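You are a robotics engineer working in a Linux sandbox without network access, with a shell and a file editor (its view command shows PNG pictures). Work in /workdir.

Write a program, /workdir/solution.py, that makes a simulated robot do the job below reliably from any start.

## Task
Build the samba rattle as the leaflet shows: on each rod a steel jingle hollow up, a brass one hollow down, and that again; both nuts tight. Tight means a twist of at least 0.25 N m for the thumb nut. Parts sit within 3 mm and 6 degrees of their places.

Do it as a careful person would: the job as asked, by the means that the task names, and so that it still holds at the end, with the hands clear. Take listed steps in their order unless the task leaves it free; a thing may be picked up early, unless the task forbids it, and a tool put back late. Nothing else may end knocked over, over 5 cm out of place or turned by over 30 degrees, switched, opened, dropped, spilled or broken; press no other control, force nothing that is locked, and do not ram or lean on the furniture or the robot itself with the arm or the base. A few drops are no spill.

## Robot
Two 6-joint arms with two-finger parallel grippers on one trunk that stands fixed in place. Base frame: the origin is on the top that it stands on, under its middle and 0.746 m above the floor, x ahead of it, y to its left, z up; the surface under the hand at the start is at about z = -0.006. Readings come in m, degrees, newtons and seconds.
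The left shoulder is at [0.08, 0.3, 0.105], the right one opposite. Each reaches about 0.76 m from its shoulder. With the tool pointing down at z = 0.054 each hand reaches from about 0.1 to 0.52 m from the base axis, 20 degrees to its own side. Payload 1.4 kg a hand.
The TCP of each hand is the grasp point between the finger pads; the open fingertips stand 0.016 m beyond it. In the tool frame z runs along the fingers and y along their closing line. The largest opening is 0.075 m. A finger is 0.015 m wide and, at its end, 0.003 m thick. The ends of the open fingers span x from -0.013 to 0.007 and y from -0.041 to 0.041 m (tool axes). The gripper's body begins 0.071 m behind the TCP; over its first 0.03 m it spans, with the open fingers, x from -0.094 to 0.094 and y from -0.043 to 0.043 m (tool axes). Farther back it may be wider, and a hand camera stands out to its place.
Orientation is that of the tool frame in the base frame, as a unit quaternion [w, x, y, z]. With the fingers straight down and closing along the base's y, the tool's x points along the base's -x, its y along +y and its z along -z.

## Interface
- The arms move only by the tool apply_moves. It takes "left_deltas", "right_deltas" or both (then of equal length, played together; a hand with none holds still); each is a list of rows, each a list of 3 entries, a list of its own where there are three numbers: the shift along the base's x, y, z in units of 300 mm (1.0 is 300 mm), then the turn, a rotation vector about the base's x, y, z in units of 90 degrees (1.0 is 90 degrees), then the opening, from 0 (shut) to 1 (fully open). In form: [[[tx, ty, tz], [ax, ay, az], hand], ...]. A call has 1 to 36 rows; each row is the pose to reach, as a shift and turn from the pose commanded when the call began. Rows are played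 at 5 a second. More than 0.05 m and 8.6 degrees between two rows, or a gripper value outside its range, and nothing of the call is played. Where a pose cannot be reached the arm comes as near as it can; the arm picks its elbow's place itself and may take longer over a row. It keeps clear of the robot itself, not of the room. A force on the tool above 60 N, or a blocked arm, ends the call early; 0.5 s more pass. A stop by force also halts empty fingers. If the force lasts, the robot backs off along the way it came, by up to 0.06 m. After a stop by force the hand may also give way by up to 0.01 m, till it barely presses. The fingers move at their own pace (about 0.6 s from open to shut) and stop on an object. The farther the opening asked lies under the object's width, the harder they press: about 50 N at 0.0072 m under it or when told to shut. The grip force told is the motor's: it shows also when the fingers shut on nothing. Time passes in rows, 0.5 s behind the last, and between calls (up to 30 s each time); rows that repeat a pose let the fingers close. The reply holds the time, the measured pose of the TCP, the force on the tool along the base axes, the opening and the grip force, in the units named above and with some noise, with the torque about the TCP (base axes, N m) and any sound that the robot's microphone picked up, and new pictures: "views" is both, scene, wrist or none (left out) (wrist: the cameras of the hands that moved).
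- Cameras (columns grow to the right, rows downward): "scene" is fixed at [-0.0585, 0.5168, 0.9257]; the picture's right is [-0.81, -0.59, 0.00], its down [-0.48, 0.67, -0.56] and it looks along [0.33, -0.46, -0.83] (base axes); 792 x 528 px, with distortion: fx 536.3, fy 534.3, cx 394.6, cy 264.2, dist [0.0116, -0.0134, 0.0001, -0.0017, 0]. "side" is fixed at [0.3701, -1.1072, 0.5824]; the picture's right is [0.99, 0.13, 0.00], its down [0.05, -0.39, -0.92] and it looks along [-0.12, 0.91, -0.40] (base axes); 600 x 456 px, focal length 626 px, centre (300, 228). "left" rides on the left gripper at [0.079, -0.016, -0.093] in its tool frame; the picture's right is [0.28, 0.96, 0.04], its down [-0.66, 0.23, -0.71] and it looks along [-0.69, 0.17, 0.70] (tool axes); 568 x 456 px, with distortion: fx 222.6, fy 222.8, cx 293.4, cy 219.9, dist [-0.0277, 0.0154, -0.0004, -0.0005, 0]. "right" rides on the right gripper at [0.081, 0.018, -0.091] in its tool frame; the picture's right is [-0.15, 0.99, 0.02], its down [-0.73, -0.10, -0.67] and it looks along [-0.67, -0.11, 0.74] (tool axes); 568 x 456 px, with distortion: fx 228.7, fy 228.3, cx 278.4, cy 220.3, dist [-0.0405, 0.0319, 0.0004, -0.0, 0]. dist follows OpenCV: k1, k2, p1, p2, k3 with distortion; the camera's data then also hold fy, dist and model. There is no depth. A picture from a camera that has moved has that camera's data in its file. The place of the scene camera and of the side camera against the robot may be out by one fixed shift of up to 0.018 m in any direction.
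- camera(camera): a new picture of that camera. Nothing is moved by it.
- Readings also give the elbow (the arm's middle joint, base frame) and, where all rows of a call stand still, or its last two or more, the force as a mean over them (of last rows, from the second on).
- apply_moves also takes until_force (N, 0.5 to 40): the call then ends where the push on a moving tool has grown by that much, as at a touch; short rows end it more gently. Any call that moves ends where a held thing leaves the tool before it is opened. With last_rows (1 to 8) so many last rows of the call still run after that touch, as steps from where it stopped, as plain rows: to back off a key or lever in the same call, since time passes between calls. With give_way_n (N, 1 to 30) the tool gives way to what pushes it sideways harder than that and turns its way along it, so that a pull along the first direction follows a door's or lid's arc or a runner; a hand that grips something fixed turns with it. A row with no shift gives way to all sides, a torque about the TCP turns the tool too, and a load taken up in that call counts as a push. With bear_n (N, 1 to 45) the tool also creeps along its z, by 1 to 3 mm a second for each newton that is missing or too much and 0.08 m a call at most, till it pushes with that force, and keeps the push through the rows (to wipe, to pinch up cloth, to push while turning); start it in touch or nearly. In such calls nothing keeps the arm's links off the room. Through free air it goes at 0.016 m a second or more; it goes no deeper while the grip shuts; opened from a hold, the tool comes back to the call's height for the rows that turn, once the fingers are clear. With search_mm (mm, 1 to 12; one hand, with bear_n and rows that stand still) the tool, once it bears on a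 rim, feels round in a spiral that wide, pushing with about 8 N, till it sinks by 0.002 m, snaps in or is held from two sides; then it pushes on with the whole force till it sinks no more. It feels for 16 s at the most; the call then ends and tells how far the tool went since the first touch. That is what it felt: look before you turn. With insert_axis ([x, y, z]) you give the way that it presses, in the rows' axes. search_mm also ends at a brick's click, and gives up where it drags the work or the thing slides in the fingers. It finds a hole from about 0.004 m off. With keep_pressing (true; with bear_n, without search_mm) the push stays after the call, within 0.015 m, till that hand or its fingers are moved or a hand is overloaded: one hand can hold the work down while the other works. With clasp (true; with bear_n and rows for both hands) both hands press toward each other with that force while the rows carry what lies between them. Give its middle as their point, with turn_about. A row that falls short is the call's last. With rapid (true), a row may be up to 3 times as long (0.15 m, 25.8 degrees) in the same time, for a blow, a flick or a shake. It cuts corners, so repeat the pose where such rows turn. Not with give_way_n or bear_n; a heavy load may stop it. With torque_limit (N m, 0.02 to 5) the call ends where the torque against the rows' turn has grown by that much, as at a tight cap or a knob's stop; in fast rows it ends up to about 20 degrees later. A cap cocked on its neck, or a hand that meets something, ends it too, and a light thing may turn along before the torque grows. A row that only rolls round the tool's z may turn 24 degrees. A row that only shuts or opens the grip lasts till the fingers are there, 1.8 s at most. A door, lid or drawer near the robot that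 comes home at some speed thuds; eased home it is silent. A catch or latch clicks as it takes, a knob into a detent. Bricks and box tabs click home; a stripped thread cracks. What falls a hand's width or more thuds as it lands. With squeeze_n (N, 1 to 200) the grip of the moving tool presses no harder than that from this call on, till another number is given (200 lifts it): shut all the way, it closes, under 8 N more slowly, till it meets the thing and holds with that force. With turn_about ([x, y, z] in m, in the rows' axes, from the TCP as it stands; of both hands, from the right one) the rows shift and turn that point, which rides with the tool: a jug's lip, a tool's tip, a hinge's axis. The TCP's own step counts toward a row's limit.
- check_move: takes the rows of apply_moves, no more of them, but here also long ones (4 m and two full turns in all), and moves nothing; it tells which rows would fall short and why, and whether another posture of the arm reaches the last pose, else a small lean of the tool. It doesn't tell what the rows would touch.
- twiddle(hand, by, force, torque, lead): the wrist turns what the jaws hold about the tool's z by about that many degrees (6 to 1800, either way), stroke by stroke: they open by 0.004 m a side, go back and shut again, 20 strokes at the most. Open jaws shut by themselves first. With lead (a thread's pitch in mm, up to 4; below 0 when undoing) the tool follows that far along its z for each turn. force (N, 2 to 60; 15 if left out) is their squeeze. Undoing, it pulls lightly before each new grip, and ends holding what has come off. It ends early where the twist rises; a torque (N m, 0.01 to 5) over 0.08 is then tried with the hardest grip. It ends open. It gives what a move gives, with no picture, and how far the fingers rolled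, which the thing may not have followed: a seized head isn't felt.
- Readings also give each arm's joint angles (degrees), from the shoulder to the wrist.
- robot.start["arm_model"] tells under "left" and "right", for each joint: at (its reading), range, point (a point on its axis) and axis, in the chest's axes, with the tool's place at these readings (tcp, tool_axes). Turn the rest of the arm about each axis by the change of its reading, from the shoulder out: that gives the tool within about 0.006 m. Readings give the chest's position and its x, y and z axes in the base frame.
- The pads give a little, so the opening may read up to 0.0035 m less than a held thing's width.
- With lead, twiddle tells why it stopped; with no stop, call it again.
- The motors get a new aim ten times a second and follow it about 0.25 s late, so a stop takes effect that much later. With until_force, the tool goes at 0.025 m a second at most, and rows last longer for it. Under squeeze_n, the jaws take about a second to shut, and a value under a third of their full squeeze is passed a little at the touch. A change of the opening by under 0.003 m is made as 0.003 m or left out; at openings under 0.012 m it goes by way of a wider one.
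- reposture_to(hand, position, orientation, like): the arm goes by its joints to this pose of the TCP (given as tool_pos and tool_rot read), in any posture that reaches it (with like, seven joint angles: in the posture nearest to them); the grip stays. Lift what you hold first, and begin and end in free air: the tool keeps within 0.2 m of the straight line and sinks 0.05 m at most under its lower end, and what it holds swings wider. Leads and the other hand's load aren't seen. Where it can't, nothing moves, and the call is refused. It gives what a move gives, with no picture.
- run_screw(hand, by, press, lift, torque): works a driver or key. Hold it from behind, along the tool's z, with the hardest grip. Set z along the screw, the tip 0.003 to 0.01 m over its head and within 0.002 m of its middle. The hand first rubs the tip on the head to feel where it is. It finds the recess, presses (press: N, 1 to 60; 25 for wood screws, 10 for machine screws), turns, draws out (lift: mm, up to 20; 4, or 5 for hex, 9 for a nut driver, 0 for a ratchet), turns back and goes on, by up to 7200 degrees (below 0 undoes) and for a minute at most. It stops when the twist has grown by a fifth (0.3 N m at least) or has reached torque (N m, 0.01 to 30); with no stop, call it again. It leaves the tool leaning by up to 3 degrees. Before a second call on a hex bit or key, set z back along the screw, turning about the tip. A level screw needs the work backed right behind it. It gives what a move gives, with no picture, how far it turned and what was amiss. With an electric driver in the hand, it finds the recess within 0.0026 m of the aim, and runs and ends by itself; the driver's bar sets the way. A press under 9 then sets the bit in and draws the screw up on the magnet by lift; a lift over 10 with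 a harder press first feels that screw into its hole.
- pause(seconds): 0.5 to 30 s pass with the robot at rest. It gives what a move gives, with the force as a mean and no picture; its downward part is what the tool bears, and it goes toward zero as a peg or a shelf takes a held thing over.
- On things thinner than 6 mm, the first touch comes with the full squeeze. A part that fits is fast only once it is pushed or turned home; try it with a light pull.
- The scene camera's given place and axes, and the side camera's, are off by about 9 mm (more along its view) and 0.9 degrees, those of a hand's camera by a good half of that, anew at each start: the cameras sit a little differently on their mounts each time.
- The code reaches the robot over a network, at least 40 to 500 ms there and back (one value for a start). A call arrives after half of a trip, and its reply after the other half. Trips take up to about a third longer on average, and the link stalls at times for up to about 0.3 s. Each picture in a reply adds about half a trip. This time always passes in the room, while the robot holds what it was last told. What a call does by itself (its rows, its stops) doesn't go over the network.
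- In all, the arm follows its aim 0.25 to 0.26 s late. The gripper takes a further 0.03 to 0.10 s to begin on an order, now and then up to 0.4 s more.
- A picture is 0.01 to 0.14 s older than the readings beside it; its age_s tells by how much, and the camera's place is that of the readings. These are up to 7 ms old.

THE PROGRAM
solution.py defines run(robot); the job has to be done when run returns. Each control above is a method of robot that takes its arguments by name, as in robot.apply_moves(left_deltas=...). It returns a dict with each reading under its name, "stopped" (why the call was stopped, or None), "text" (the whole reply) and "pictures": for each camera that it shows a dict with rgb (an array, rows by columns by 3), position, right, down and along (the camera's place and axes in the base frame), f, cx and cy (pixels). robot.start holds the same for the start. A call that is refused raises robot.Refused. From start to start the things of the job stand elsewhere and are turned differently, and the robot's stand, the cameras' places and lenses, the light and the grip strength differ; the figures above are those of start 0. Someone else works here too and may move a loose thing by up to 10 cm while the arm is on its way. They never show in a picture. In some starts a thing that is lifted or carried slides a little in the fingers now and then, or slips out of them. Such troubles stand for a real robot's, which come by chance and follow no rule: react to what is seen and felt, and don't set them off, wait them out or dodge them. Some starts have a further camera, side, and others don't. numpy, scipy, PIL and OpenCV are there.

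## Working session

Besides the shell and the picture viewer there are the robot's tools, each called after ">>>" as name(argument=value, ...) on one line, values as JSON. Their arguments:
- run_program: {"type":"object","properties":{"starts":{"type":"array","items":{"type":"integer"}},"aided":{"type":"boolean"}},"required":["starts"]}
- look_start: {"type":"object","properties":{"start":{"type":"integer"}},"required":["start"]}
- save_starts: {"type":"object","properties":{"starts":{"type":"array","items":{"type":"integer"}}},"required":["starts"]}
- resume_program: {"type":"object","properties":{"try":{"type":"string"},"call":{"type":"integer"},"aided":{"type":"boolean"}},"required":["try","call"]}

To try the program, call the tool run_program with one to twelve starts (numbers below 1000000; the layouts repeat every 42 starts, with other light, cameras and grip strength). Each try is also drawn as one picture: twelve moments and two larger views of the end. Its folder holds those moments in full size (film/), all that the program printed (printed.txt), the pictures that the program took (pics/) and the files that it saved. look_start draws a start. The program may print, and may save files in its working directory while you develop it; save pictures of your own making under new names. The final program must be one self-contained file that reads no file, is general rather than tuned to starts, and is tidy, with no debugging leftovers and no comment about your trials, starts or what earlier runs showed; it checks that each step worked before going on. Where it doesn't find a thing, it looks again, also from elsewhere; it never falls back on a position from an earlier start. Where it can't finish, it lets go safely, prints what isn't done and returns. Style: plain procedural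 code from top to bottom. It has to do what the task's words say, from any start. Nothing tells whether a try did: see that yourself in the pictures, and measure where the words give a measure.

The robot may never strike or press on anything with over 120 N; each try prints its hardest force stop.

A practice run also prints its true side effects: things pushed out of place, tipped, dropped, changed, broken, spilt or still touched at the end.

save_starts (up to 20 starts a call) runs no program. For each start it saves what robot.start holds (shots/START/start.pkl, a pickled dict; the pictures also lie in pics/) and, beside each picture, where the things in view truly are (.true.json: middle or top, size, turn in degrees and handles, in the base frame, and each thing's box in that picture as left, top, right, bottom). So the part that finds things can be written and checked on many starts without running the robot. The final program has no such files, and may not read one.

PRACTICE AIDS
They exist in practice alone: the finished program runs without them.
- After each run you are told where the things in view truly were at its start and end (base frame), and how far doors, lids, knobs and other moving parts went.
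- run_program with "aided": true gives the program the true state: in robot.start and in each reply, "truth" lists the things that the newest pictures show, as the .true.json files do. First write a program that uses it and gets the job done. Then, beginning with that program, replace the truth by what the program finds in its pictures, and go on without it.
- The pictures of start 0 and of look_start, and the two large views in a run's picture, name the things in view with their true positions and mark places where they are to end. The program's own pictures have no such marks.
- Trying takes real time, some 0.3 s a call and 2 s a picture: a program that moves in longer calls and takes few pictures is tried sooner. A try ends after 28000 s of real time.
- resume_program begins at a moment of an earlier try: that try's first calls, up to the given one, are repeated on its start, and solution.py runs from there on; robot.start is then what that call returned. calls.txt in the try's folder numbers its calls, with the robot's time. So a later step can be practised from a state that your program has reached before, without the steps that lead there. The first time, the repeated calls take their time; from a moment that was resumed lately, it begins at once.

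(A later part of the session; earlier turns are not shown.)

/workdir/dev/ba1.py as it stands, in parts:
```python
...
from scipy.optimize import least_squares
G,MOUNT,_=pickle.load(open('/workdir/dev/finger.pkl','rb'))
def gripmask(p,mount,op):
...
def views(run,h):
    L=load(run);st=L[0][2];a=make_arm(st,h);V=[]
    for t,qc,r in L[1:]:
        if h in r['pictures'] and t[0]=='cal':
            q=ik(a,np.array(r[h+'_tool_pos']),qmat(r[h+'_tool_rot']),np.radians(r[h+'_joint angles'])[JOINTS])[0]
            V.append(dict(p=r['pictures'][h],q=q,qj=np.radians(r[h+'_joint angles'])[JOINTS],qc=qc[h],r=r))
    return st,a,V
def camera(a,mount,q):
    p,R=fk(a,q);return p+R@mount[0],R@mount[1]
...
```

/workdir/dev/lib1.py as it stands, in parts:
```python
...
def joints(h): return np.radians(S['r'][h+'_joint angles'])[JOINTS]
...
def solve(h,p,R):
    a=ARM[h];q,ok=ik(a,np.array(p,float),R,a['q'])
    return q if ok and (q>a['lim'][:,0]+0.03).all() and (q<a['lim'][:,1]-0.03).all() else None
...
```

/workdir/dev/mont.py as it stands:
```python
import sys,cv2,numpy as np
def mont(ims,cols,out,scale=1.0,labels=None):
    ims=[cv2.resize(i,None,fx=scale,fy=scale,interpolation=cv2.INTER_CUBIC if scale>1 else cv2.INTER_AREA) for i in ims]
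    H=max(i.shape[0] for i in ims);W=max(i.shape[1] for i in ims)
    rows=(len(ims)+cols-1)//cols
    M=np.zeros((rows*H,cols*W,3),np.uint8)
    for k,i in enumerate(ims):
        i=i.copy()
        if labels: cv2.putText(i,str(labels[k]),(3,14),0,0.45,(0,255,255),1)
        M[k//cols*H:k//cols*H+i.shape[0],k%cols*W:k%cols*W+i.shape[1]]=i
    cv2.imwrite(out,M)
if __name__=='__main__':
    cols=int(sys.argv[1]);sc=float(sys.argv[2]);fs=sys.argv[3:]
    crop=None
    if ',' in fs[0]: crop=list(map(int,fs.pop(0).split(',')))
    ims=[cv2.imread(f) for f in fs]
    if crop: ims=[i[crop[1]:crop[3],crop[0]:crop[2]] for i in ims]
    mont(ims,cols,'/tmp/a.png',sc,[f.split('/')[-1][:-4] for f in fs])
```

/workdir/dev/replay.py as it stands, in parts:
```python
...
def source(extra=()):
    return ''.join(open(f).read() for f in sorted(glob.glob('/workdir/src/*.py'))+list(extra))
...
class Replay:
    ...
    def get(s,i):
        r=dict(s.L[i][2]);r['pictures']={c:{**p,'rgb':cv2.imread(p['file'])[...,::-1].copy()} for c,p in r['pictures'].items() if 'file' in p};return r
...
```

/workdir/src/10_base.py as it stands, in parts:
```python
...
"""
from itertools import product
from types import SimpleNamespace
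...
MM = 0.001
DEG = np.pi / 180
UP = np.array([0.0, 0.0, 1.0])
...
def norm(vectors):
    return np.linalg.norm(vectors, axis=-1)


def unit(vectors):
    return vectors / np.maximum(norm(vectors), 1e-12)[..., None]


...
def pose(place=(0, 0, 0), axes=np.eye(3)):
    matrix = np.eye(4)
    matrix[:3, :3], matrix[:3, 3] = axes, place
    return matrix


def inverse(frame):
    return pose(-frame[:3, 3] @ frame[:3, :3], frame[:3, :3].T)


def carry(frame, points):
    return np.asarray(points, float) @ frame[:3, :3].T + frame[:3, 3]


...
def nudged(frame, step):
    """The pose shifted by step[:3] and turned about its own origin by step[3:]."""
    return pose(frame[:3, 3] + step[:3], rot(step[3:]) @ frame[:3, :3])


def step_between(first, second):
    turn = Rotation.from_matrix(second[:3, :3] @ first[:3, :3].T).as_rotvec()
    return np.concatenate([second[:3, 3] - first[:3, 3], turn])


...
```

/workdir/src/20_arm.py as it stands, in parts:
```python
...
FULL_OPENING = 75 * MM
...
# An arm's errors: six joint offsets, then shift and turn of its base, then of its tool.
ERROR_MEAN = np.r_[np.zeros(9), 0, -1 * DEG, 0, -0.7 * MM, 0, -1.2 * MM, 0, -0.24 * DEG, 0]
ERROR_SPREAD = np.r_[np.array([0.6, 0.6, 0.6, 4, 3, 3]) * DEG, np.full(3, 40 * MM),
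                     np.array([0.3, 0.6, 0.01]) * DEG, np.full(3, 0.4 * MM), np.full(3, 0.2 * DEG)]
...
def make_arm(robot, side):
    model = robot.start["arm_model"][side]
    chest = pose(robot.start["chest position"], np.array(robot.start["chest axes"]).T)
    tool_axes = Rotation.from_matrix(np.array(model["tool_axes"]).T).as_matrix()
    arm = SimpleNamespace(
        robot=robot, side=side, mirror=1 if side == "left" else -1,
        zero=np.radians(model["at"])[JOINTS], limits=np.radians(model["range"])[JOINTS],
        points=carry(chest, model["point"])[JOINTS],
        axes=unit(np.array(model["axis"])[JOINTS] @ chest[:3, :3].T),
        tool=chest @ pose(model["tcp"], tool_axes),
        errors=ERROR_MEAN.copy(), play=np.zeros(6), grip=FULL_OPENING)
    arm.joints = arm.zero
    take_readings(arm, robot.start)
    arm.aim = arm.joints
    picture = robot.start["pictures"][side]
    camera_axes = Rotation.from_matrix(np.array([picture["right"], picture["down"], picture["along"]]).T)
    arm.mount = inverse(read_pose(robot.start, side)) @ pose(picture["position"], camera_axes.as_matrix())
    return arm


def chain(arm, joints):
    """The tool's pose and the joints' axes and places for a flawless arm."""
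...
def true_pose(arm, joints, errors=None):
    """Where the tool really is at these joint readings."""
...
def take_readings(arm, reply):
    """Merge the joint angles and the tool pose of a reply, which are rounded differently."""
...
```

View /tmp/a.png

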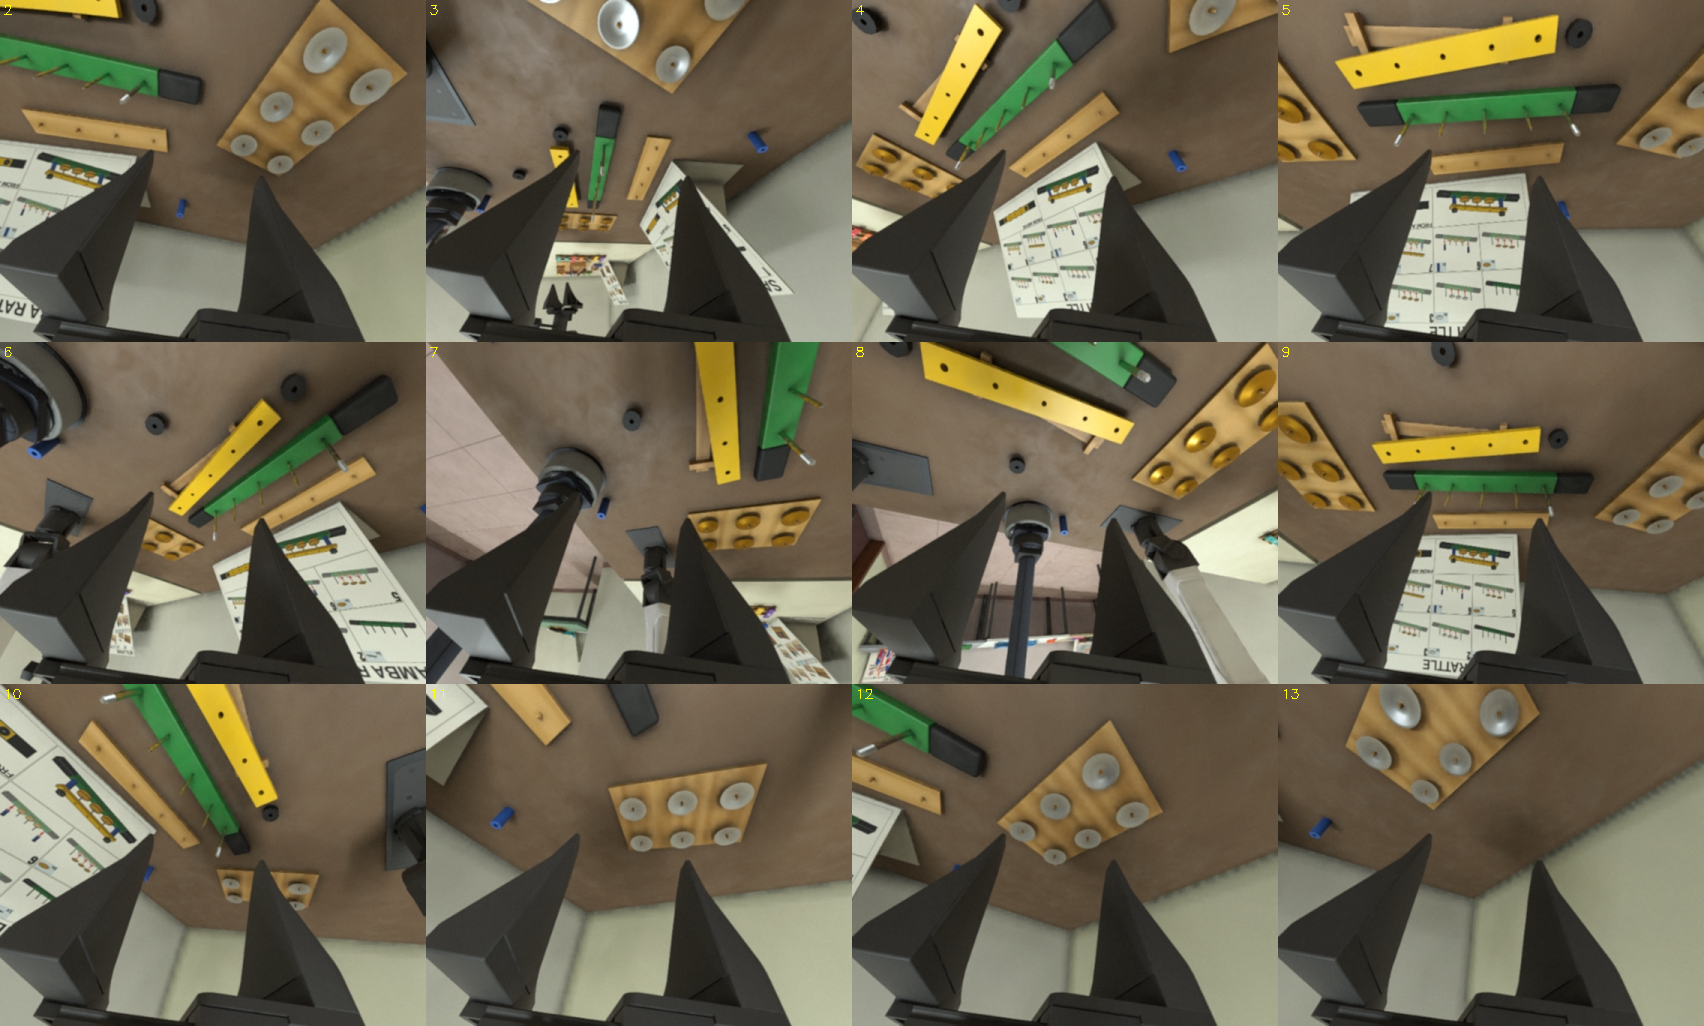

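```bash
cd /workdir && cat > src/40_camera.py <<'E'


# ---------------------------------------------------------------- the hand cameras

# The fingers' outlines as a hand's camera sees them, with y measured outward from the pad.
FINGERS = MM * np.array([
    [[-44.22, 0.39, -35.82], [-29.65, 0.48, -15.04], [-16.87, 0.06, 1.17], [-4.13, 0.07, 15.4], [7.35, 0.07, 15.25],
     [7.15, 2.66, 14.03], [7.39, 6.83, -11.09], [7.57, 7.54, -13.96], [8.41, 21.19, -49.31]],
    [[-37.38, 0.8, -25.74], [-26.84, 0.51, -9.09], [-17.51, -0.1, 1.18], [-4.59, -0.06, 15.93], [7.2, 0, 15.73],
     [6.29, 2.86, 14.77], [6.13, 7.45, -10.61], [6.32, 8.22, -13.28], [6.04, 23.13, -48.56]]])
FINGER_ROOT = MM * np.array([[12, 27, -66], [20, 27, -75], [20, 0, -75], [-60, 0, -62]])
PALM = MM * np.array([[-60, 70, -62], [-60, -70, -62], [10, -70, -140], [10, 70, -140]])


def finger_outline(arm, opening, side, root=False):
    points = FINGERS[0 if side == arm.mirror else 1]
    points = np.vstack([points, FINGER_ROOT]) if root else points
    return ((points + [0, opening / 2, 0]) * [1, side, 1])[::side]


def pixels(view, points):
    """Where points of the room lie in a picture."""
    local = carry(inverse(view.camera), points)
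    x, y = np.moveaxis(local[..., :2] / np.maximum(local[..., 2:], MM), -1, 0)
    k1, k2, p1, p2 = view.distortion[:4]
    r2 = np.minimum(x * x + y * y, 4)
    scale = 1 + k1 * r2 + k2 * r2 * r2 + 2 * np.clip(p1 * y + p2 * x, -0.1, 0.1)
    bent = np.stack([x * scale + p2 * r2, y * scale + p1 * r2], axis=-1)
    return np.clip(bent * np.diag(view.lens)[:2] + view.lens[:2, 2], -20000, 20000)


def sample(image, places, how=cv2.INTER_LINEAR):
    return cv2.remap(image, places.astype(np.float32), None, how)


def hand_mask(view, holding=False):
    """1 where the hand hides nothing. A held part is hidden by the camera's own side's finger at most."""
    mask = np.ones(view.image.shape[:2], np.uint8)
    shapes = [finger_outline(view.arm, view.opening, side, root=True) for side in (1, -1)
              if not holding or side * view.arm.mount[1, 3] > view.opening / 2]
    for shape in shapes + [PALM]:
        cv2.fillPoly(mask, [pixels(view, carry(view.tool, shape)).round().astype(np.int32)], 0)
    return cv2.erode(mask, np.ones((7, 7), np.uint8), borderValue=0)


def place_view(view):
    view.tool = true_pose(view.arm, view.joints)
    view.camera = view.tool @ view.arm.mount


def make_view(arm, picture):
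    view = SimpleNamespace(
        arm=arm, joints=arm.joints + arm.play, opening=arm.opening,
        image=picture["rgb"].astype(np.float32) * arm.balance,
        lens=np.array([[picture["f"], 0, picture["cx"]], [0, picture.get("fy", picture["f"]), picture["cy"]],
                       [0, 0, 1]]),
        distortion=np.array(picture.get("dist", np.zeros(5)), float))
    place_view(view)
    view.mask = hand_mask(view)
    return view


def look(arm):
    return make_view(arm, arm.robot.camera(camera=arm.side)["pictures"][arm.side])


def beads(view, line):
    """Points along a line of corners, a few pixels apart, with their pixels and the normals there."""
    lengths = norm(np.diff(unit(line - view.camera[:3, 3]), axis=0)) * view.lens[0, 0]
    at = np.interp(np.arange(1, lengths.sum(), 3), np.r_[0, np.cumsum(lengths)], np.arange(len(line)))
    way = np.diff(line, axis=0)[at.astype(int)]
    points = line[at.astype(int)] + way * (at % 1)[:, None]
    places = pixels(view, points)
    along = unit(pixels(view, points + 0.1 * MM * unit(way)) - places)
    return points, places, along[:, ::-1] * [1, -1]


def edge_offsets(image, places, normals, reach):
    """How far along each normal the nearest clear edge lies, and how strong it is.

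    In an image of one channel, only edges that fall along the normal count.
    """
    steps = np.arange(-reach - 1, reach + 1.01, 0.5)
    line = places[:, None] + steps[:, None] * normals[:, None]
    aside = normals[:, None, ::-1] * [0.8, -0.8]
    profile = sum(sample(image, line + k * aside, cv2.INTER_CUBIC) for k in (-1, 0, 1)) / 3
    slope = (profile[:, :-3] + profile[:, 1:-2] - profile[:, 2:-1] - profile[:, 3:]) / 2
    slope = norm(slope) if slope.ndim == 3 else slope
    steps = steps[2:-3] + 0.25
    before, here, after = slope[:, :-2], slope[:, 1:-1], slope[:, 2:]
    peaks = here * (here >= before) * (here >= after)
    best = np.arange(len(places)), np.argmax(peaks * np.exp(-0.5 * (steps / reach) ** 2), axis=1)
    bend = np.minimum(before[best] - 2 * here[best] + after[best], -1e-9)
    return steps[best[1]] + 0.25 * np.clip((before[best] - after[best]) / bend, -1, 1), peaks[best]


def edge_slopes(view, points, normals, about):
    """How far outline points move along their normals as their body shifts, and turns about a point."""
    places = pixels(view, points)
    slopes = np.stack([((pixels(view, points + 1e-6 * axis) - places) * normals).sum(axis=1) / 1e-6
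                       for axis in np.eye(3)], axis=1)
    return np.hstack([slopes, np.cross(points - about, slopes)])


def edge_weights(offsets, reach):
    return 2 / np.hypot(1, offsets / (0.2 * reach))


def best_step(terms, straying, spread):
    """The least-squares step for rows of weighted slopes and misses, with a pull back to the expected."""
    slopes = terms[:, :-1] * spread
    return spread * np.linalg.solve(slopes.T @ slopes + np.eye(len(spread)),
                                    slopes.T @ terms[:, -1] - straying / spread)


def find_mount(arm, views):
    """Find how the camera sits on the hand and what its colour cast is, from the dark grey fingers."""
    view = SimpleNamespace(**vars(views[0]))
    view.camera = arm.mount
    image = np.mean([other.image for other in views], axis=0)
    outlines = [finger_outline(arm, view.opening, side) for side in (1, -1)]
    points, _, normals = map(np.vstack, zip(*[beads(view, line) for line in outlines]))
    shade = cv2.GaussianBlur(np.log(image.mean(axis=2) + 5), (0, 0), 1.5)
    shifts = MM * np.array(list(product(np.arange(-18, 18.1, 1.2), repeat=3)))
    places = pixels(view, points[::3] - shifts[:, None])
    contrast = sample(shade, places + 2 * normals[::3]) - sample(shade, places - 2 * normals[::3])
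    view.camera = pose(shifts[np.clip(contrast, -0.15, 0.3).sum(axis=1).argmax()]) @ arm.mount
    for reach in (5, 4, 3, 2, 2, 2):
        points, places, normals = map(np.vstack, zip(*[beads(view, line) for line in outlines]))
        offsets, strength = edge_offsets(-image.mean(axis=2), places, normals, reach)
        inside = np.all((places > 8) & (places < np.array(shade.shape[::-1]) - 8), axis=1)
        weights = edge_weights(offsets, reach) * (strength > 3) * inside
        terms = np.c_[-edge_slopes(view, points, normals, view.camera[:3, 3]), offsets] * weights[:, None]
        view.camera = nudged(view.camera, best_step(terms, step_between(arm.mount, view.camera),
                                                    np.repeat([5 * MM, 0.4 * DEG], 3)))
    grey = np.median(sample(image, (places - 5 * normals)[None, inside])[0], axis=0)
    arm.mount, arm.balance = view.camera, grey.mean() / grey
    for view in views:
        view.image = view.image * arm.balance
        place_view(view)
        view.mask = hand_mask(view)
    arm.dbg = np.median(np.abs(offsets))  # dev
E
python3 - <<'E'
import re
p='/workdir/src/20_arm.py';s=open(p).read()
s=s.replace("play=np.zeros(6), grip=FULL_OPENING)","play=np.zeros(6), grip=FULL_OPENING, balance=np.float32(1))")
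open(p,'w').write(s.rstrip('\n')+'\n')
p='/workdir/src/30_move.py';s=open(p).read()
open(p,'w').write(s.rstrip('\n')+'\n')
E
cat > dev/t0.py <<'E'
import sys,time;sys.path.insert(0,'/workdir/dev')
from replay import *
exec(source())
STARTS=(3,12,14,21,22,24,26,29,33,37)
def load(s,run=None):
    R=Replay(run or f'007_start{s}');arms=[make_arm(R,h) for h in('left','right')];V={}
    for a in arms:
        V[a.side]=[make_view(a,R.start['pictures'][a.side])]
        for i in range(1,len(R.L)):
            if 'left_tool_pos' not in R.L[i][2]: continue
            take_readings(a,R.L[i][2])
            if a.side in R.L[i][2]['pictures'] and a.joints[0]>-25*DEG: V[a.side].append(make_view(a,R.get(i)['pictures'][a.side]))
    T={}
    for _,_,r in R.L:
        for t in r.get('truth',[]): T[t['name'],tuple(np.round(t['centre'],2))]=t
    return R,arms,V,list(T.values())
def bgr(v): return np.clip(v.image[...,::-1],0,255).astype(np.uint8).copy()
def dots(im,uv,col,s=1):
    for u in uv:
        if np.abs(u).max()<3000: cv2.circle(im,(int(round((u[0]+.5)*s-.5)),int(round((u[1]+.5)*s-.5))),0 if s<3 else 1,col,-1)
E
cat > /tmp/t.py <<'E'
exec(open('/workdir/dev/t0.py').read())
G,MOUNT,_=pickle.load(open('/workdir/dev/finger.pkl','rb'))
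for s in STARTS:
    R,arms,V,T=load(s)
    for a in arms:
        m0=a.mount;t=time.time();find_mount(a,V[a.side]);m=MOUNT[s,a.side]
        k=np.repeat([1e3,1/DEG],3)
        print(s,a.side,len(V[a.side]),step_between(m0,a.mount)*k,step_between(pose(*m),a.mount)*k,a.balance,round(a.dbg,3),round(time.time()-t,1))
E
python3 /tmp/t.py
```

```text
3 left 12 [-13.34   4.2    6.55  -0.02  -0.1   -0.66] [ 0.07  0.19  0.16  0.06 -0.03  0.07] [0.91 0.99 1.12] 0.062 0.3
3 right 12 [ 2.73 -4.94  1.06 -0.13  0.54 -0.28] [ 0.17  0.23 -0.19  0.01 -0.01  0.08] [0.87 1.   1.18] 0.071 0.2
12 left 12 [-2.63 -1.52 -5.25 -0.59 -0.39  0.05] [-0.13  0.02  0.19 -0.01  0.05 -0.  ] [0.86 0.97 1.25] 0.067 0.2
12 right 12 [-5.25 -3.87  2.62 -0.39  0.56 -0.36] [-0.33  0.04  0.19 -0.02  0.16  0.05] [0.85 1.02 1.18] 0.073 0.2
14 left 12 [ 5.    2.94  0.14 -0.35  0.    0.09] [-0.1   0.35  0.42  0.05  0.04  0.12] [0.88 1.01 1.15] 0.06 0.2
14 right 12 [ 5.06 -2.    2.43  0.24  0.17  0.33] [-0.27  0.38  0.35  0.08  0.03  0.16] [0.89 0.97 1.18] 0.06 0.2
21 left 12 [-1.95 -3.07  0.82 -0.16 -0.15 -0.73] [-0.01  0.17  0.13  0.01  0.    0.07] [0.91 0.98 1.14] 0.065 0.2
21 right 12 [-1.38  1.77  0.27  0.2  -0.2  -0.08] [-0.21  0.35  0.24  0.08  0.03  0.15] [0.88 1.01 1.15] 0.064 0.2
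22 left 12 [ 3.87 -0.26 -2.89 -0.64 -0.11 -0.28] [-0.32  0.21  0.28  0.06  0.13  0.03] [0.85 1.01 1.19] 0.067 0.2
22 right 12 [ 1.5  -0.56  6.36 -0.03  0.02  0.06] [-0.11 -0.08  0.1  -0.06  0.05  0.01] [0.92 0.96 1.14] 0.072 0.2
24 left 12 [-3.04  0.05  7.13  0.13  0.47 -0.37] [-0.35  0.12  0.44  0.08  0.11 -0.  ] [0.93 0.98 1.1 ] 0.07 0.2
24 right 12 [-4.71 -3.14 14.04 -0.35  0.33  0.26] [-0.29  0.17  0.25  0.03  0.05  0.09] [0.92 1.01 1.08] 0.064 0.2
26 left 12 [-4.08  0.78  2.51 -0.51  0.25 -0.14] [ 0.13  0.47  0.03  0.07 -0.02  0.19] [0.86 1.   1.19] 0.062 0.2
26 right 12 [  9.64  -4.3  -11.68   0.19   0.25  -0.18] [ 0.12  0.24 -0.2   0.01 -0.    0.08] [0.84 1.04 1.19] 0.069 0.2
29 left 12 [-5.51  4.9   3.53 -0.44  0.67  0.  ] [-0.18  0.28  0.38  0.08  0.07  0.08] [0.84 1.06 1.15] 0.072 0.3
29 right 12 [ 3.63 -1.7  -3.33  0.02 -0.02  0.13] [-0.17 -0.11  0.39  0.02  0.06 -0.05] [0.81 1.03 1.26] 0.049 0.2
33 left 12 [-10.4   -1.59  -0.2    0.07  -0.09   0.07] [-0.26  0.05  0.38  0.02  0.07 -0.02] [0.82 1.05 1.21] 0.061 0.2
33 right 12 [ 0.61 -2.54 -7.8  -0.19 -0.04 -0.66] [-0.17 -0.53  0.47 -0.1   0.   -0.16] [0.91 1.   1.1 ] 0.076 0.2
37 left 12 [-4.63  2.23  4.59 -0.67  0.02  0.76] [-0.06  0.23  0.05  0.07  0.08  0.07] [0.97 0.97 1.06] 0.06 0.2
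37 right 12 [ 8.68  0.59 -8.82 -0.68  0.03 -0.  ] [-0.1  -0.08  0.21  0.01  0.09 -0.04] [0.87 1.01 1.16] 0.071 0.2
```

```bash
cd /workdir && python3 - <<'E'
p='/workdir/src/20_arm.py';s=open(p).read()
s=s.replace("ERROR_MEAN = np.r_[np.zeros(9), 0, -1 * DEG, 0, -0.7 * MM, 0, -1.2 * MM, 0, -0.24 * DEG, 0]",
"ERROR_MEAN = np.r_[0, 0.5 * DEG, 0.5 * DEG, np.zeros(7), -1 * DEG, 0, -0.7 * MM, 0, -1.2 * MM, 0, -0.24 * DEG, 0]")
open(p,'w').write(s)
E
cat > src/45_rough.py <<'E'


# ---------------------------------------------------------------- the table from above

CELL = 2 * MM
MAP = np.stack(np.meshgrid(np.arange(-0.2, 0.9, CELL), np.arange(-0.9, 1.0, CELL), [0.0]), axis=-1)[:, :, 0]


def from_above(view, height, *images):
    """Images of a view, as they fall on the cells of the map at this height."""
    places = pixels(view, MAP + UP * height)
    return [sample(image, places) for image in images]


def rough_calibration(arm, views):
    """Find the joints' offsets from marks that show in several pictures."""
    sift = cv2.SIFT_create(contrastThreshold=0.012)
    seen = []
    for view in views:
        grey, mask = from_above(view, 10 * MM, view.image.mean(axis=2).clip(0, 255).astype(np.uint8), view.mask)
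        spots = sift.detect(grey, cv2.erode(mask, np.ones((9, 9), np.uint8)))
        spots = {spot.pt: cv2.KeyPoint(*spot.pt, spot.size, 0, 0, spot.octave) for spot in spots if spot.size < 8}
        spots, looks = sift.compute(grey, list(spots.values()))
        points = np.array([(*spot.pt, 0) for spot in spots]).reshape(-1, 3) * CELL + MAP[0, 0] + UP * 10 * MM
        seen.append((points, looks, unit(carry(inverse(view.camera), points))))
    pairs = []
    for (i, (points, looks, rays)), (j, (others, other_looks, other_rays)) in combinations(enumerate(seen), 2):
        if min(len(points), len(others)) > 2:
            for best, second in cv2.BFMatcher().knnMatch(looks, other_looks, 2):
                a, b = best.queryIdx, best.trainIdx
                if best.distance < min(200, 0.8 * second.distance) and norm(points[a] - others[b]) < 70 * MM:
                    pairs.append((i, j, rays[a], other_rays[b]))
    first, second, first_rays, second_rays = map(np.array, zip(*pairs))

    def misses(change):
        errors = ERROR_MEAN + np.r_[change, np.zeros(12)] * ERROR_SPREAD
        cameras = np.array([true_pose(arm, view.joints, errors) @ arm.mount for view in views])
        a = np.einsum("nij,nj->ni", cameras[first, :3, :3], first_rays)
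        b = np.einsum("nij,nj->ni", cameras[second, :3, :3], second_rays)
        base = cameras[second, :3, 3] - cameras[first, :3, 3]
        across_a, across_b = np.cross(base, a), np.cross(base, b)
        apart = 250 * (across_a * b).sum(axis=1) / (np.hypot(norm(across_a), norm(across_b)) + 1e-9)
        return np.r_[np.sign(apart) * np.sqrt(np.log1p((apart / slack) ** 2)) * 0.5, change]

    change = np.zeros(6)
    for slack in (8, 3, 1):
        change = least_squares(misses, change).x
    arm.errors = ERROR_MEAN + np.r_[change, np.zeros(12)] * ERROR_SPREAD
    start = views[0].joints
    arm.errors[6:9] = chain(arm, start)[0][:3, 3] + UP * 5 * MM - true_pose(arm, start)[:3, 3]
    for view in views:
        place_view(view)
    arm.dbg = len(first), np.percentile(np.abs(misses(change)) * 2, [25, 50, 75])  # dev
E
sed -i 's/from itertools import product/from itertools import combinations, product/' src/10_base.py
cat > /tmp/t.py <<'E'
exec(open('/workdir/dev/t0.py').read())
ims=[]
for s in STARTS:
    R,arms,V,T=load(s)
    for a in arms:
        find_mount(a,V[a.side]);t=time.time();rough_calibration(a,V[a.side])
        print(s,a.side,a.errors[:6]/DEG,a.dbg,round(time.time()-t,1))
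    S=0;W=1e-9
    for v in V['left']+V['right']:
        im,m=from_above(v,0.02,v.image,v.mask);w=m/norm(MAP-v.camera[:3,3])**6
        S=S+im*w[...,None];W=W+w
    im=np.clip(S/W[...,None],0,255).astype(np.uint8)[...,::-1].copy()
    for t in T: cv2.circle(im,tuple(((np.array(t['centre'])-MAP[0,0])[:2]/CELL).round().astype(int)),1,(0,0,255),-1)
    ims.append(im[150:850,50:500])
    pickle.dump([(a.errors,a.mount,a.balance) for a in arms],open(f'/tmp/rough{s}.pkl','wb'))
mont(ims,5,'/tmp/a.png',0.8,STARTS)
E
python3 /tmp/t.py
```

```text
3 left [ 0.    0.75  0.37 -2.69  0.04 -1.61] (414, array([0.17, 0.4 , 0.89])) 2.3
3 right [ 0.    0.36  0.3  -0.93  0.15  0.79] (946, array([0.17, 0.35, 0.81])) 2.3
12 left [ 0.    0.5   0.39 -3.34 -0.3  -2.46] (781, array([0.18, 0.45, 1.24])) 1.9
12 right [ 0.    0.31  0.56  1.55 -0.26  1.81] (297, array([0.11, 0.26, 0.76])) 1.7
14 left [-0.    0.64  0.45  1.69  0.37 -3.59] (822, array([0.19, 0.42, 0.91])) 1.8
14 right [ 0.    0.45  0.42 -0.98 -1.5  -1.88] (396, array([0.26, 0.55, 1.1 ])) 1.8
21 left [0.   0.28 0.74 0.15 3.15 1.23] (945, array([0.16, 0.38, 1.32])) 1.9
21 right [ 0.    0.09  0.39 -1.15 -0.4   1.25] (476, array([0.23, 0.49, 1.24])) 1.8
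22 left [-0.    0.51  0.53 -0.73 -0.1  -1.07] (519, array([0.11, 0.24, 0.55])) 1.7
22 right [-0.    0.15  0.36  0.43 -0.08  1.09] (670, array([0.19, 0.4 , 0.84])) 1.9
24 left [ 0.    0.63  0.41 -0.2  -0.82 -5.66] (694, array([0.16, 0.37, 0.95])) 1.8
24 right [ 0.    0.18  0.68  3.06 -0.   -2.18] (554, array([0.16, 0.38, 1.  ])) 1.7
26 left [ 0.    0.49  0.57  1.61 -0.74  3.77] (664, array([0.14, 0.32, 0.75])) 1.8
26 right [ 0.    0.09  0.48  1.43 -0.84  1.95] (522, array([0.16, 0.4 , 1.03])) 1.9
29 left [ 0.    0.46  0.38 -4.46 -3.    4.08] (565, array([0.13, 0.37, 1.09])) 1.8
29 right [-0.    0.29  0.42 -2.53  0.11 -1.83] (431, array([0.13, 0.32, 0.85])) 1.7
33 left [ 0.    0.35  0.46 -2.06 -1.72  0.42] (537, array([0.17, 0.42, 1.28])) 1.9
33 right [-0.    0.    0.82  5.89 -0.96  2.03] (425, array([0.36, 0.69, 1.09])) 2.1
37 left [-0.    0.15  0.4  -5.47  1.53 -0.64] (818, array([0.15, 0.31, 0.78])) 1.8
37 right [ 0.    0.54  0.47  1.41  1.22 -0.41] (385, array([0.19, 0.39, 0.86])) 1.8
```

View /tmp/a.png

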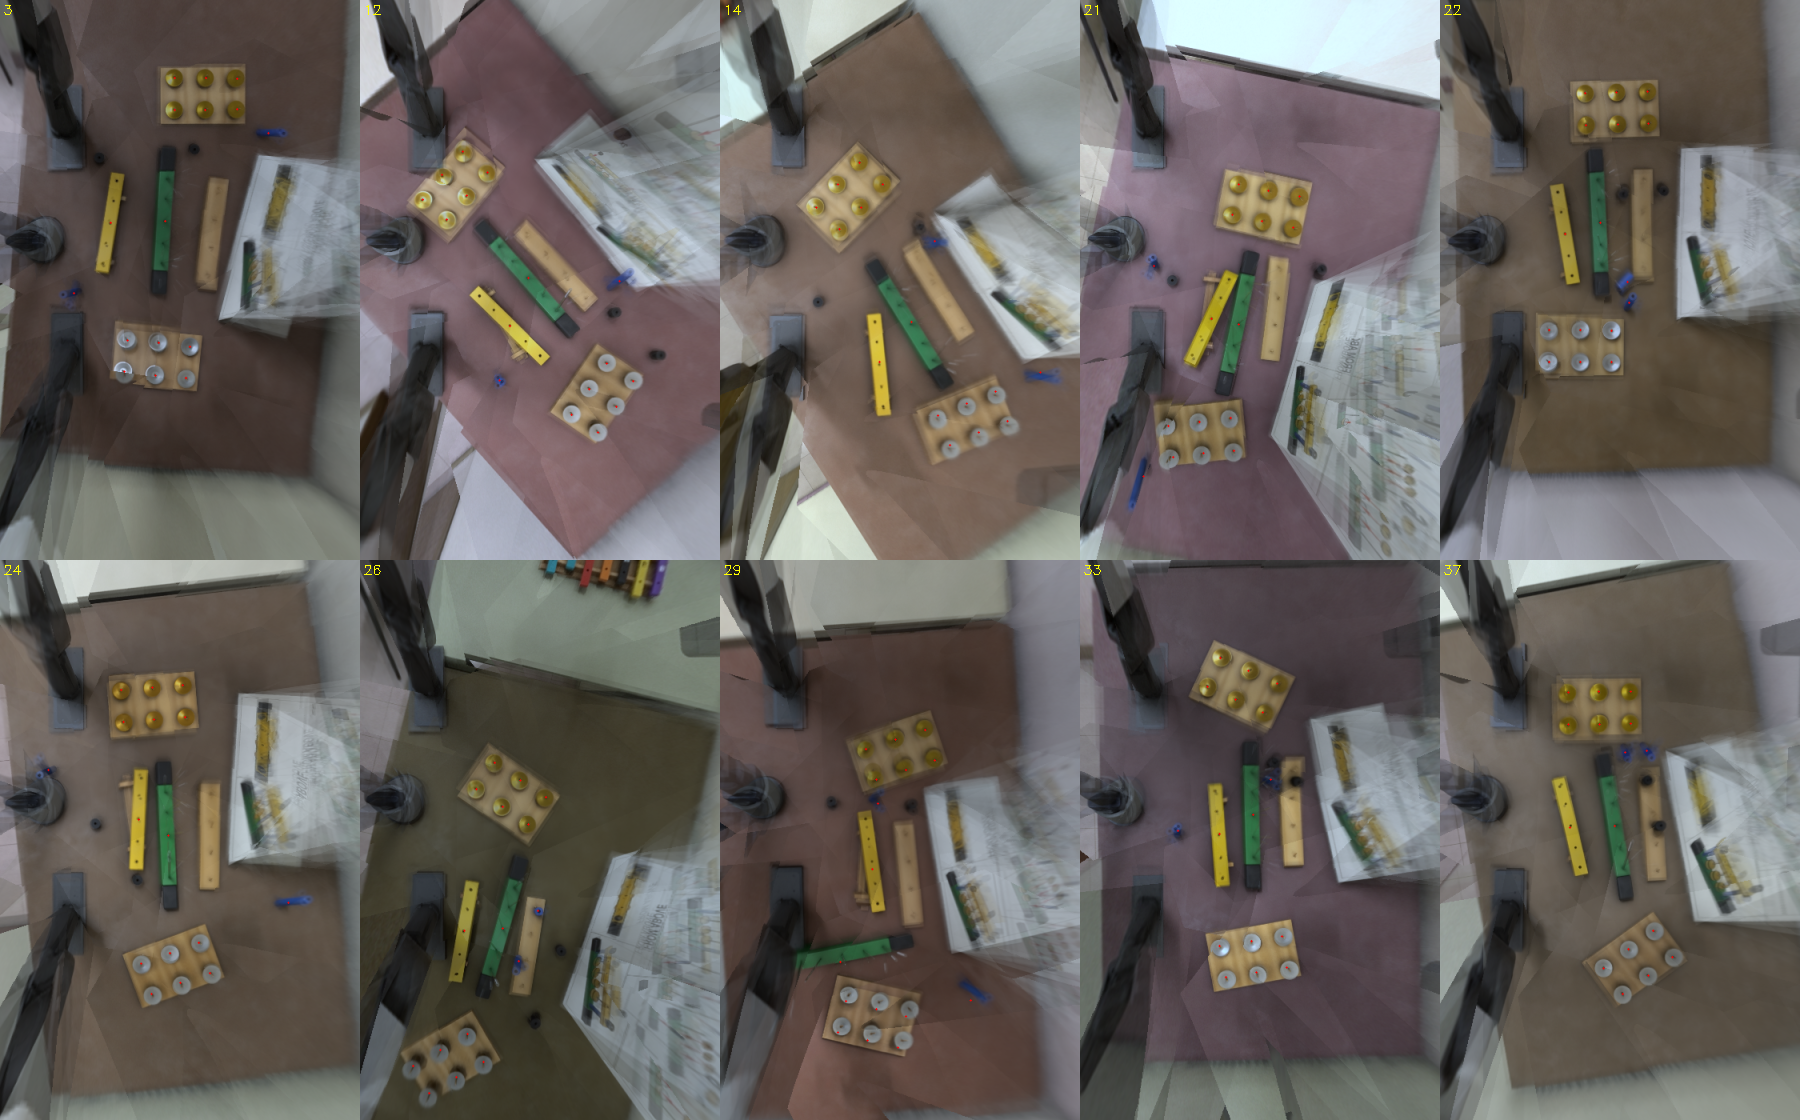

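```bash
cd /workdir && cat >> dev/t0.py <<'E'
def loadc(s,name='rough'):
    R,arms,V,T=load(s)
    for a,x in zip(arms,pickle.load(open(f'/workdir/dev/cache/{name}{s}.pkl','rb'))):
        a.errors,a.mount,a.balance=x
        for v in V[a.side]:
            v.image=v.image*a.balance;place_view(v);v.mask=hand_mask(v)
    return R,arms,V,T
NUTS={3:[(99,159),(193,149)],12:[(614-360,313),(657-360,354)],14:[(818-720,301),(920-720,228)],21:[(1172-1080,281),(1319-1080,271)],22:[(1622-1440,191),(1662-1440,189)],
24:[(96,824-560),(137,880-560)],26:[(560-360,949-560),(534-360,1020-560)],29:[(831-720,803-560),(910-720,806-560)],33:[(1272-1080,762-560),(1295-1080,781-560)],37:[(1647-1440,781-560),(1658-1440,826-560)]}
NUTS={s:[np.array([(x/0.8+50)*CELL,(y/0.8+150)*CELL,0])+MAP[0,0] for x,y in v] for s,v in NUTS.items()}
E
mkdir -p dev/cache; cp /tmp/rough*.pkl dev/cache/
cat > /tmp/t.py <<'E'
exec(open('/workdir/dev/t0.py').read())
C={};ims=[]
for s in STARTS:
    R,arms,V,T=loadc(s);rng=np.random.default_rng(0)
    def ann(c,r0,r1,z):
        a=rng.uniform(0,7,60);r=rng.uniform(r0,r1,60)*MM;return np.c_[c[0]+r*np.cos(a),c[1]+r*np.sin(a),0*a+z*MM]
    P=[]
    for t in T:
        n=t['name'];c=t['centre']
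        if 'jingle' in n: P+=[(n[:5],ann(c,8,14,22))]
        if n=='top rail':P+=[('rail',ann(c,7,9,24))]
        if n=='rattle frame':P+=[('frame',ann(c,5,10,18))]
        if 'sleeve' in n:P+=[('sleeve',ann(c,0,2,22))]
    for k in('steel','brass'):
        c=np.mean([t['centre'] for t in T if k in t['name']],0);P+=[('wood',ann(c,0,6,8))]
    P+=[('table',ann([0.12,0,0],0,20,0))]+[('nut',ann(c,0,5,12)) for c in NUTS[s]]
    for v in V['left']+V['right']:
        for k,p in P:
            if norm(p[0]-v.camera[:3,3])>0.38: continue
            u=pixels(v,p)[None];ok=sample(v.mask,u)[0]>0
            C.setdefault(k,{}).setdefault(s,[]).extend(sample(v.image,u)[0][ok])
    for c in NUTS[s]:
        vs=[v for v in V['left']+V['right'] if sample(v.mask,pixels(v,ann(c,15,25,8))[None]).all()]
        vs.sort(key=lambda v:norm(v.camera[:3,3]-c))
        for v in (vs[0],vs[len(vs)//2]):
            ims.append(cv2.getRectSubPix((np.sqrt(bgr(v)/255)*400-100).clip(0,255).astype(np.uint8),(44,44),tuple(pixels(v,c+UP*0.012))))
for k in C:
    a=np.vstack([x for x in C[k].values() if len(x)])+3
    print(k,'r',np.percentile(np.log(a[:,0]/a[:,1]),[3,15,50,85,97]),'b',np.percentile(np.log(a[:,2]/a[:,1]),[3,15,50,85,97]),'g',np.percentile(a[:,1],[3,15,50,85,97]))
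for k in('table','nut'): print(k,[np.median(x,0).round().astype(int).tolist() for x in C[k].values() if len(x)])
mont(ims,10,'/tmp/a.png',4)
E
python3 /tmp/t.py
```

```text
steel r [-0.1  -0.06 -0.03 -0.01  0.07] b [-0.11 -0.03  0.01  0.06  0.15] g [ 93.43 106.28 124.06 155.4  230.66]
sleeve r [-0.55 -0.48 -0.39 -0.2   0.29] b [-0.12  0.49  0.65  0.78  0.89] g [31.66 37.09 47.4  67.4  94.56]
wood r [0.08 0.11 0.13 0.17 0.21] b [-0.47 -0.36 -0.3  -0.25 -0.17] g [ 79.51  96.11 125.09 162.8  180.38]
frame r [-0.88 -0.81 -0.7  -0.61 -0.35] b [-0.56 -0.48 -0.39 -0.31 -0.18] g [ 55.74  72.9   98.16 123.39 141.26]
rail r [0.04 0.08 0.11 0.15 0.19] b [-1.81 -1.42 -1.13 -0.87 -0.5 ] g [104.07 124.76 164.74 189.29 204.89]
table r [0.02 0.06 0.13 0.19 0.23] b [-0.26 -0.15 -0.07  0.09  0.14] g [ 59.42  67.43  91.78 112.89 127.82]
nut r [-0.09 -0.07 -0.02  0.11  0.27] b [-0.19 -0.04  0.07  0.11  0.14] g [11.14 17.17 30.67 53.45 68.69]
brass r [-0.05  0.15  0.19  0.23  0.29] b [-2.06 -1.41 -1.1  -0.87 -0.29] g [ 63.47  73.92  89.75 124.57 229.07]
table [[84, 74, 69], [117, 96, 101], [119, 101, 91], [132, 116, 133], [100, 89, 76], [108, 101, 96], [76, 73, 59], [88, 71, 67], [84, 73, 81], [106, 99, 91]]
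nut [[22, 22, 25], [28, 27, 29], [44, 44, 48], [48, 52, 58], [28, 28, 30], [39, 41, 45], [22, 22, 23], [26, 26, 27], [19, 19, 19], [22, 22, 22]]
```

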